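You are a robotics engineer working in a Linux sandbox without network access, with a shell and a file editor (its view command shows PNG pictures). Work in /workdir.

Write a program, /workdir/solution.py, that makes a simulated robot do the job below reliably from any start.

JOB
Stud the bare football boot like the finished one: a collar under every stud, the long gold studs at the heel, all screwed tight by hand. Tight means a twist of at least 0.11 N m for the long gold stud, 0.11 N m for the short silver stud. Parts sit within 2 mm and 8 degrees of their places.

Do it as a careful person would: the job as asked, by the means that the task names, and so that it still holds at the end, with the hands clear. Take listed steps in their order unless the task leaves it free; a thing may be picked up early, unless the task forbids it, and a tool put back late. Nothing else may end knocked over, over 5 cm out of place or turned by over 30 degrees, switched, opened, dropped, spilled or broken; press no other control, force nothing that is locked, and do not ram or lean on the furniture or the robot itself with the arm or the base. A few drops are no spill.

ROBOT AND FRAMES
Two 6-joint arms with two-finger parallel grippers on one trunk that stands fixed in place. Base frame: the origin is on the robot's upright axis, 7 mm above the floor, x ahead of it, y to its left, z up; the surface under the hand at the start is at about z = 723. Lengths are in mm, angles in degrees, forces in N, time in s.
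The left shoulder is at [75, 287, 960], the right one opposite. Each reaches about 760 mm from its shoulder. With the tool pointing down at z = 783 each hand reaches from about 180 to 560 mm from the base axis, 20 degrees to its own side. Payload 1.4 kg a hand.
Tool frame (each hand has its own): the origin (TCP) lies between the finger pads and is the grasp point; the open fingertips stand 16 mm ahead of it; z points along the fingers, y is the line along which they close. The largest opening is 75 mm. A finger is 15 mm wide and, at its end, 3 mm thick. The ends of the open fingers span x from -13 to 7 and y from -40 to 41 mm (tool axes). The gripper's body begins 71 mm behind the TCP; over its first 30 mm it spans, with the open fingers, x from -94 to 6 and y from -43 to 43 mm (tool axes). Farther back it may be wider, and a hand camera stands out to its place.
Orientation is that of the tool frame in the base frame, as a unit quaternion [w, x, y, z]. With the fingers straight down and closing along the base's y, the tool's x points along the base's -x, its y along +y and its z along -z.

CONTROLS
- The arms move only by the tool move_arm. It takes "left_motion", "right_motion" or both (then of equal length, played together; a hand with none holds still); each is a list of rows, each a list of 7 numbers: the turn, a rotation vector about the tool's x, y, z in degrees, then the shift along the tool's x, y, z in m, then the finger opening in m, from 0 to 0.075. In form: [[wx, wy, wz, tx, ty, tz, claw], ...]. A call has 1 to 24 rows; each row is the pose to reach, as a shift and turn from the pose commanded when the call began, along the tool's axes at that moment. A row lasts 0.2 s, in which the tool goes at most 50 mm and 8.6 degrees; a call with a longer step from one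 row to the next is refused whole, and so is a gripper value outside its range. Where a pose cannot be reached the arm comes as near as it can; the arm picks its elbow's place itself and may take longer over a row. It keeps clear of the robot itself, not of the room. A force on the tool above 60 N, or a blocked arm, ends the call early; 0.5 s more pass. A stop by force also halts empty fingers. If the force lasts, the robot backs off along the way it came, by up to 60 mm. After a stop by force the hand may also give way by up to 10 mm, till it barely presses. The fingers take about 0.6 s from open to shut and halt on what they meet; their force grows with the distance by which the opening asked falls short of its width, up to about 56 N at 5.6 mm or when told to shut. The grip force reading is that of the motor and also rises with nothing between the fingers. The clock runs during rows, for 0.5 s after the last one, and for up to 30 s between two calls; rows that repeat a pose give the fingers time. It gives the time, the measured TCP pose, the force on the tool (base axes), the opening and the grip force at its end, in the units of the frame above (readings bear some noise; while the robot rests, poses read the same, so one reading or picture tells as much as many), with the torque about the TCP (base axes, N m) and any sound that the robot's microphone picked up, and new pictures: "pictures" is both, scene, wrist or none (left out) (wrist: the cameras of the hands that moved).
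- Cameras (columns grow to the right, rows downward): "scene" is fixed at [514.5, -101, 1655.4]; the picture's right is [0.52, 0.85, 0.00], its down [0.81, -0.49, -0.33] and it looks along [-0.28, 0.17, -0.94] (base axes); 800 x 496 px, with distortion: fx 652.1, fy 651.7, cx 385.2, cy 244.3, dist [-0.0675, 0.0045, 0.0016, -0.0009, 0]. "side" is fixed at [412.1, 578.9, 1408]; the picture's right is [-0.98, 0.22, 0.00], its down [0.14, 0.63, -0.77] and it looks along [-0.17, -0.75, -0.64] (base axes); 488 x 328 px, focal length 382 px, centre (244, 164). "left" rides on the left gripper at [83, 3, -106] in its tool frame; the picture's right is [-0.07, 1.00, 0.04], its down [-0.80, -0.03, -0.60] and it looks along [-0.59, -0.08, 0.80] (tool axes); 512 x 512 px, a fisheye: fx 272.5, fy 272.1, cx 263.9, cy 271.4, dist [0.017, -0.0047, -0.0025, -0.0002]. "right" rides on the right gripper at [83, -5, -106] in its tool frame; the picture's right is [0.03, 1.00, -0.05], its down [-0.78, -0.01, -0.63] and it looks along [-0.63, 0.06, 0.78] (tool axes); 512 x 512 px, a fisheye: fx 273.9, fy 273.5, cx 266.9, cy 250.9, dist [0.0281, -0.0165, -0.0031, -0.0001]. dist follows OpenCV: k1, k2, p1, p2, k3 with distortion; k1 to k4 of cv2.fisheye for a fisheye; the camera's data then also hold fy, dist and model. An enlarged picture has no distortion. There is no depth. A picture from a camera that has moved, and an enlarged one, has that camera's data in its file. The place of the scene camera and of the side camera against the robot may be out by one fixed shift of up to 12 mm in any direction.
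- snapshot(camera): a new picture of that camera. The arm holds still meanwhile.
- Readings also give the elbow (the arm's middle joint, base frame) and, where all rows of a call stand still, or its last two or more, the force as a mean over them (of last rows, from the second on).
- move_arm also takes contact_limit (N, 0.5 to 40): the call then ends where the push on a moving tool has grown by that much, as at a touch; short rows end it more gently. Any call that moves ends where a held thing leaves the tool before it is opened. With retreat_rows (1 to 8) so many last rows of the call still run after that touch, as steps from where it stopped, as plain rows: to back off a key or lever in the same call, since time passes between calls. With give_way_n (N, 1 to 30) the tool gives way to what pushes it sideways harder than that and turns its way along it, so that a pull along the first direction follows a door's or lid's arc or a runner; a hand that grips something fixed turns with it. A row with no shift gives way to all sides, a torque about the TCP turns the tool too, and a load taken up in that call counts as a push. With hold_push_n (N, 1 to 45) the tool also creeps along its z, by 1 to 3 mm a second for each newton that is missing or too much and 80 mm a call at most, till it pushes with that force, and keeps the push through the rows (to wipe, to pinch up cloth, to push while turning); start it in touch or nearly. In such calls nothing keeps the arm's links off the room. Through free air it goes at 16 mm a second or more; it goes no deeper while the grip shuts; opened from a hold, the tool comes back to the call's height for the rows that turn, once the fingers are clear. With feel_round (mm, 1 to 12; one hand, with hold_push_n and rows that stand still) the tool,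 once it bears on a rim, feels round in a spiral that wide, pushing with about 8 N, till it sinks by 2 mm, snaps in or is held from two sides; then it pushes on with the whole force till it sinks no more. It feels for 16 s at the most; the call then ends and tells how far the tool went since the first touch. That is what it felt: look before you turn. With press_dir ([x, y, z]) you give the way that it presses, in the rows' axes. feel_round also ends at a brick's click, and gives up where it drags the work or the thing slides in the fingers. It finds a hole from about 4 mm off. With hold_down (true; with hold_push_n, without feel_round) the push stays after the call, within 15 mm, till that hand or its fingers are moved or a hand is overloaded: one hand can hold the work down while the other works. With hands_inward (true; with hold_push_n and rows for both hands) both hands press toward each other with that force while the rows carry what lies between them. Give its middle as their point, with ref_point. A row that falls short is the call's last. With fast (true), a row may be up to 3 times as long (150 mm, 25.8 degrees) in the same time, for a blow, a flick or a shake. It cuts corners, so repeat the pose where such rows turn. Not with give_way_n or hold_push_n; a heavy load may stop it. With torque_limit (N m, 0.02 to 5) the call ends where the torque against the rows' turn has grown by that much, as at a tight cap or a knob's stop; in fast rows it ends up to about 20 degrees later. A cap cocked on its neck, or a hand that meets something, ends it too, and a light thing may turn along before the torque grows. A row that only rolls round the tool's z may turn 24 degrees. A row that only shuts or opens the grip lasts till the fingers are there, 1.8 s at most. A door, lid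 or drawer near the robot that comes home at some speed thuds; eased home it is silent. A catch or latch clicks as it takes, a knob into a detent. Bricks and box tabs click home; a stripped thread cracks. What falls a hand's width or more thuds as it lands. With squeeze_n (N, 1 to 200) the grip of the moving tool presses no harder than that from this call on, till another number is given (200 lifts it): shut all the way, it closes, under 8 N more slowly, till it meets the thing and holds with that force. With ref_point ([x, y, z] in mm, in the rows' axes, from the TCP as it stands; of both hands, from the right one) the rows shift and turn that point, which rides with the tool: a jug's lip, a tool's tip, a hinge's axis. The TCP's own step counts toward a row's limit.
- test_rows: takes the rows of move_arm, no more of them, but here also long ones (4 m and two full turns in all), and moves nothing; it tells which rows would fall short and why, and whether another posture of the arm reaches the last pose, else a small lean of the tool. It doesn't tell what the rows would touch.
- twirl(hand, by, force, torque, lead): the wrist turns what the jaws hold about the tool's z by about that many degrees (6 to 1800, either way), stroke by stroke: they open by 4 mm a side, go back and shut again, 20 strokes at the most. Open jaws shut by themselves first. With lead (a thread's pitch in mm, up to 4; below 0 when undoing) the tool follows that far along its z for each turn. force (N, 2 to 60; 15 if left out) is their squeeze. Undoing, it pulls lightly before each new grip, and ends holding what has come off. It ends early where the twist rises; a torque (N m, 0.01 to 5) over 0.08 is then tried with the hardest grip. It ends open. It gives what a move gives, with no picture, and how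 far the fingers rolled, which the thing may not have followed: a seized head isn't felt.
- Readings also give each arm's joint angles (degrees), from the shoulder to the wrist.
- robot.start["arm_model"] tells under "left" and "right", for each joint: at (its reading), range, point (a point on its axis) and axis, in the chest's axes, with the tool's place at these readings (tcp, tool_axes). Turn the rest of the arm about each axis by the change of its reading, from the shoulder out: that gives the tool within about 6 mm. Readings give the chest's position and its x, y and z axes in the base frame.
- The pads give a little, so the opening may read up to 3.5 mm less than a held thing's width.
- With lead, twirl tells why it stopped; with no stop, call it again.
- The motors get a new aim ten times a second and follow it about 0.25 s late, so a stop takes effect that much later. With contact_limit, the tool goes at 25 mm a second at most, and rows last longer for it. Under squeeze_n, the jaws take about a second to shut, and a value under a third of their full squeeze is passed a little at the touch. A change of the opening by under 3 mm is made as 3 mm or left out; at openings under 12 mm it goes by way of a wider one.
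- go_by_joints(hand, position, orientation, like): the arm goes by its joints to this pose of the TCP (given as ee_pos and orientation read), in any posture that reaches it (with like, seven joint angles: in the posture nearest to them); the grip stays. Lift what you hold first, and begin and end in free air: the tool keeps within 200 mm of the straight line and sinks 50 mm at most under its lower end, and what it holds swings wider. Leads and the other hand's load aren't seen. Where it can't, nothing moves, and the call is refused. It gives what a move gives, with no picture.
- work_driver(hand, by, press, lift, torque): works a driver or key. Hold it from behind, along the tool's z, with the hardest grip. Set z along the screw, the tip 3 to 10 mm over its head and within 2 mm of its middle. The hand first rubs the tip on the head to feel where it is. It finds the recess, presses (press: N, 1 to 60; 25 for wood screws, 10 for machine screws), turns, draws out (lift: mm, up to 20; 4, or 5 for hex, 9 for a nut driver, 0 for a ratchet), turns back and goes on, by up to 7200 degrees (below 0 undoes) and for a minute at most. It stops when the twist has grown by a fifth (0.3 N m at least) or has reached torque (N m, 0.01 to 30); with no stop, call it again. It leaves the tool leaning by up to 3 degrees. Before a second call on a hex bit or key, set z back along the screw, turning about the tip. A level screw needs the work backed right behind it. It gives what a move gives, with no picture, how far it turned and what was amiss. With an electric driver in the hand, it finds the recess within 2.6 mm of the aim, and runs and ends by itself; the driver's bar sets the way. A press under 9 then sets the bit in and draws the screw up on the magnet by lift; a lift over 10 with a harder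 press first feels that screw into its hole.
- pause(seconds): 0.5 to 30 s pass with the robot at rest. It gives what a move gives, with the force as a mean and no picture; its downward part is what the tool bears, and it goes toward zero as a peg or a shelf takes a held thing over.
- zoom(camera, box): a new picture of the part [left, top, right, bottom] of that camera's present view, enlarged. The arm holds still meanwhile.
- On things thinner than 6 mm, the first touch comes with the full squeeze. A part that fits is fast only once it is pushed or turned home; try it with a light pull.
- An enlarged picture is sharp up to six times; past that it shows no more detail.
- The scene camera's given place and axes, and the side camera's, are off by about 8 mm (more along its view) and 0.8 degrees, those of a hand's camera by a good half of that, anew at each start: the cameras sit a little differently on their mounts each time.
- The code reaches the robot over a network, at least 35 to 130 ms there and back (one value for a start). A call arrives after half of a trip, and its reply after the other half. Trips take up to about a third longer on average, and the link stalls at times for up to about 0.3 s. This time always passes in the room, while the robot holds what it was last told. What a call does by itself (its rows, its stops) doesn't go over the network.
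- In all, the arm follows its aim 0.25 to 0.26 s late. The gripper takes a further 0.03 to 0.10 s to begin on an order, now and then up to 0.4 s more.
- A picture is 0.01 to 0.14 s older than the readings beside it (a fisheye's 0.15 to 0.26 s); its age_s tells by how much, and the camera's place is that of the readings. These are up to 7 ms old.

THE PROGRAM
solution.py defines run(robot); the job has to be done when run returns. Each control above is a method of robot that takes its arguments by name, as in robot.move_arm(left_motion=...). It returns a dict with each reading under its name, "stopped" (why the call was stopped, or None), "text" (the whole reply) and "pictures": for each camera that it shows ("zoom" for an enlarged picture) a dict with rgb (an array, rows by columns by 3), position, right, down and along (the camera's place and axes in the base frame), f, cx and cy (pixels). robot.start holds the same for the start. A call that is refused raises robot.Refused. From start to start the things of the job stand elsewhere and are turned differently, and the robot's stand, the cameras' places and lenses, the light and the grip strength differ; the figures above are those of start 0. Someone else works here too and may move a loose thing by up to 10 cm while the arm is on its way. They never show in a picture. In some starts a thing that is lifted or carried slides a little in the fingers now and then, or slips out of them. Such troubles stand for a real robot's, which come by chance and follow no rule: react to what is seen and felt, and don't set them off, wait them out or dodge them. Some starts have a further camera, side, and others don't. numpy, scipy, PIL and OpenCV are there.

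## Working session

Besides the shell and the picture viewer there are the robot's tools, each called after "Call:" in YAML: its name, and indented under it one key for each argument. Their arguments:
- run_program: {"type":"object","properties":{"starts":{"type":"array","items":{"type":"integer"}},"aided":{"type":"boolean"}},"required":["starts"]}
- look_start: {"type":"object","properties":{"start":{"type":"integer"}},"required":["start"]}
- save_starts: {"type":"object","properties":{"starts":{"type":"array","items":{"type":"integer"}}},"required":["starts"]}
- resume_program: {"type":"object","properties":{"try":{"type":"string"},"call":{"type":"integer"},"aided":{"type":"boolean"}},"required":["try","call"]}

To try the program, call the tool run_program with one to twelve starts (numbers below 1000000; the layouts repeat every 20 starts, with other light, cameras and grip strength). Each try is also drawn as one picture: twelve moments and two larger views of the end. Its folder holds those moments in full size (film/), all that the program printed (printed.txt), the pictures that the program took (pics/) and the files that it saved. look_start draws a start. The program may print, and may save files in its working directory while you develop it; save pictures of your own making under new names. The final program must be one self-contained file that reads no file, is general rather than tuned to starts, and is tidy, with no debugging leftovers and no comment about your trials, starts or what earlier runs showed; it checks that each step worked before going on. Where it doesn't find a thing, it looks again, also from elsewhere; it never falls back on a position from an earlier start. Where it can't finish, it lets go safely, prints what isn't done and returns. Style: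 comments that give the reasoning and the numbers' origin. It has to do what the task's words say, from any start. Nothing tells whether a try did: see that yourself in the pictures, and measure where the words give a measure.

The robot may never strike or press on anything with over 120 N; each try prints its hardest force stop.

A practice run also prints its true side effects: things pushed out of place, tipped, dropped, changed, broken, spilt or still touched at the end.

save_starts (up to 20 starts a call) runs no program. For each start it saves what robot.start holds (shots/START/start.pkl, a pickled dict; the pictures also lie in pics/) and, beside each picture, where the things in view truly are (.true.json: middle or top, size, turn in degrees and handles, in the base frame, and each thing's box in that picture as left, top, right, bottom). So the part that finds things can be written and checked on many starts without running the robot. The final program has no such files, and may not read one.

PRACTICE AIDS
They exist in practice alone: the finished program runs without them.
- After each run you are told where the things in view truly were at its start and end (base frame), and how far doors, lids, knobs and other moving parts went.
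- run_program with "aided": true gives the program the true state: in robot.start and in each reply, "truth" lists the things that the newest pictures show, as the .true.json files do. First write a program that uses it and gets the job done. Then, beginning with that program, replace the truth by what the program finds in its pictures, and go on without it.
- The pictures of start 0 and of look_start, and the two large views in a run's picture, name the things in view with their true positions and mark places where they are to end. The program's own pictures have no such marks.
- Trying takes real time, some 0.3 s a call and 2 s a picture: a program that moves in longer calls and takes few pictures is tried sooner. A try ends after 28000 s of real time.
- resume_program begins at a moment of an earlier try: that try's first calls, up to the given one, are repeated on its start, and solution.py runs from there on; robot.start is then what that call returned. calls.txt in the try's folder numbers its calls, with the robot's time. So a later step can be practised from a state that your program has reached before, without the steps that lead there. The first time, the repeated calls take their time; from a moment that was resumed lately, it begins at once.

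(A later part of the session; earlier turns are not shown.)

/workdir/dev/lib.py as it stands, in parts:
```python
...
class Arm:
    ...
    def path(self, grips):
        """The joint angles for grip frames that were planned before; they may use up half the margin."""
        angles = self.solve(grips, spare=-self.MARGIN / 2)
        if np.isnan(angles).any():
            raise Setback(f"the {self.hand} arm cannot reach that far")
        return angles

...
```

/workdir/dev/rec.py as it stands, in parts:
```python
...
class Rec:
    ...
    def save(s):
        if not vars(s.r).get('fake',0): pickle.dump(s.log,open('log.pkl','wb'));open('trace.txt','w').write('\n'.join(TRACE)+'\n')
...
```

```bash
cd /workdir/runs/043_start211 && python3 - <<'E'
from PIL import Image, ImageDraw
import glob,os
fs=[f for f in sorted(glob.glob("pics/*.png")) if 442<=int(os.path.basename(f).split('_')[0])<=520][:24]
W=Image.new("RGB",(1800,1200))
for i,f in enumerate(fs):
    m=Image.open(f).convert("RGB").resize((300,300)); ImageDraw.Draw(m).text((4,4),os.path.basename(f),fill=(255,0,255))
    W.paste(m,((i%6)*300,(i//6)*300))
W.save("/tmp/fail211b.png")
E
```

```text
(no output)
```

View /tmp/fail211b.png

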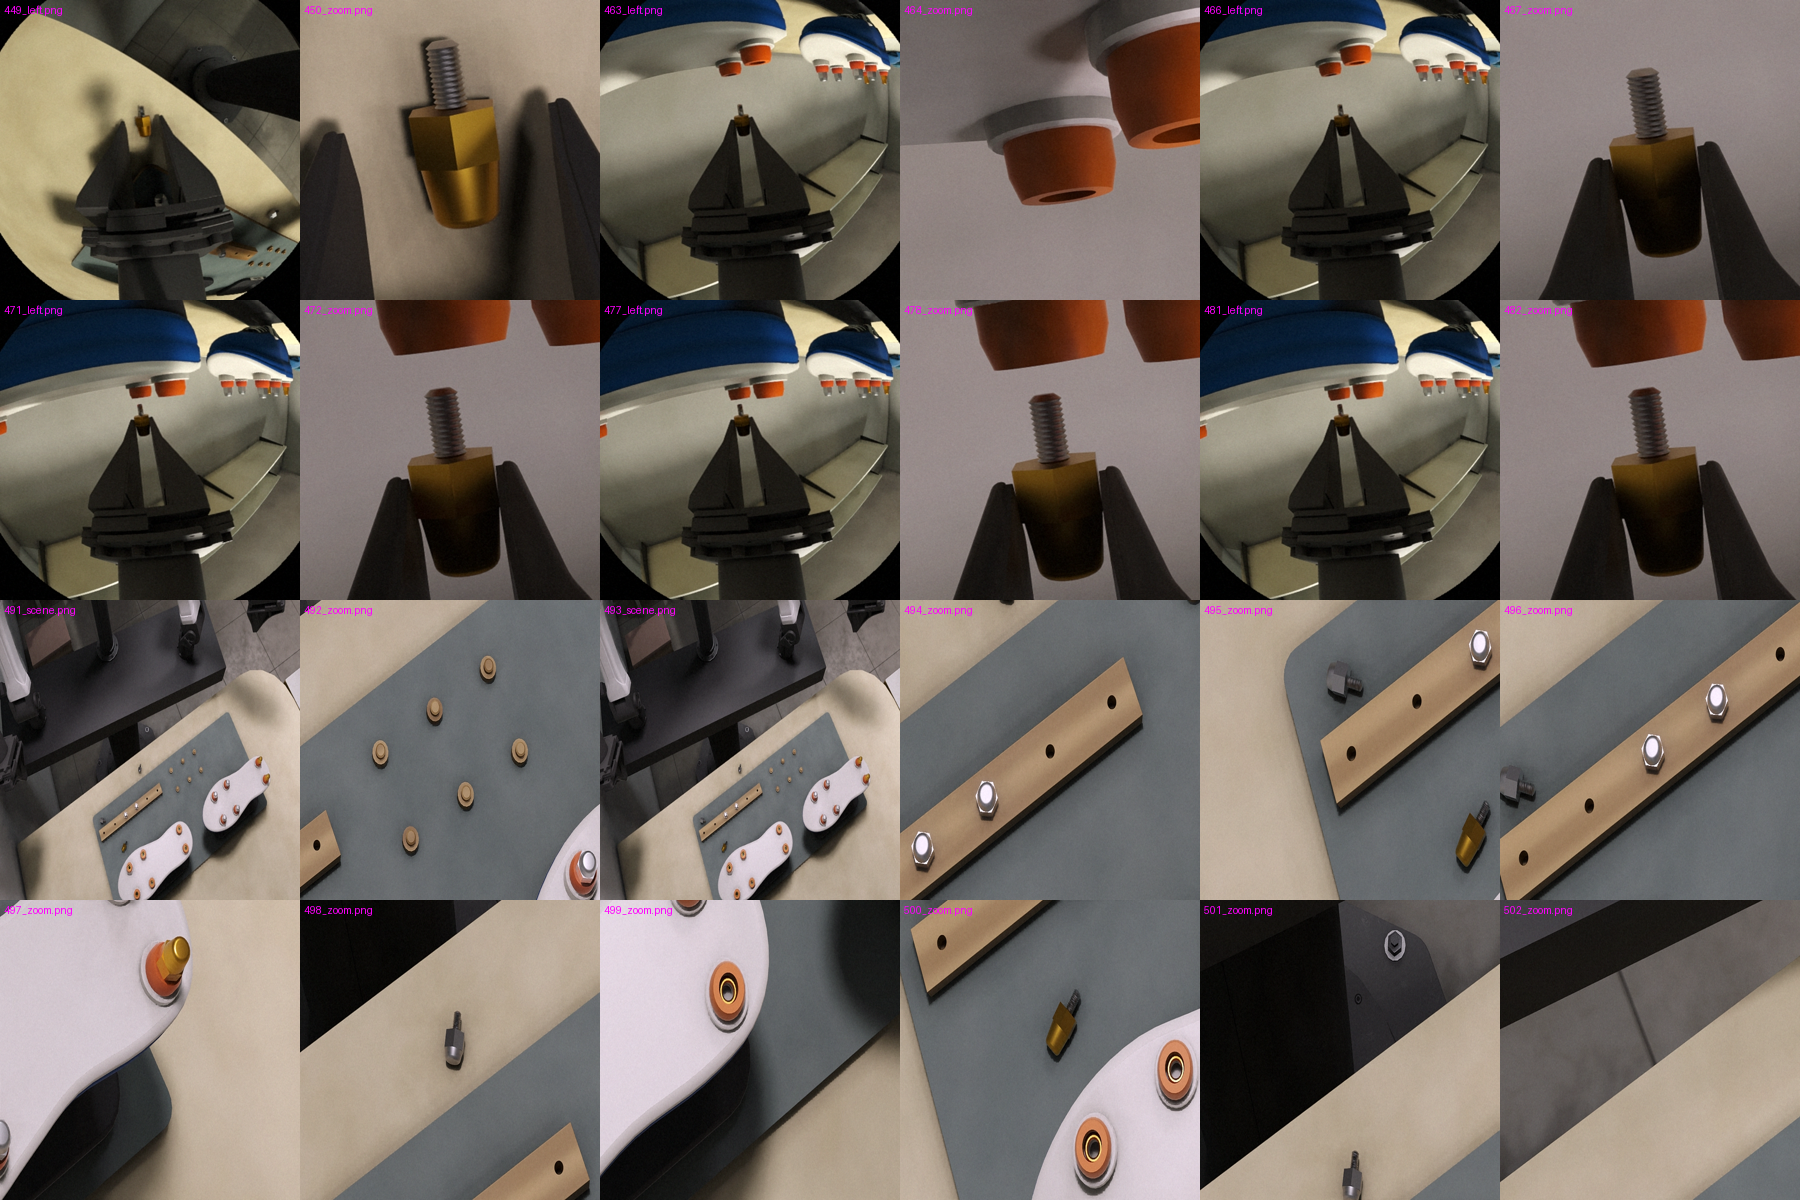

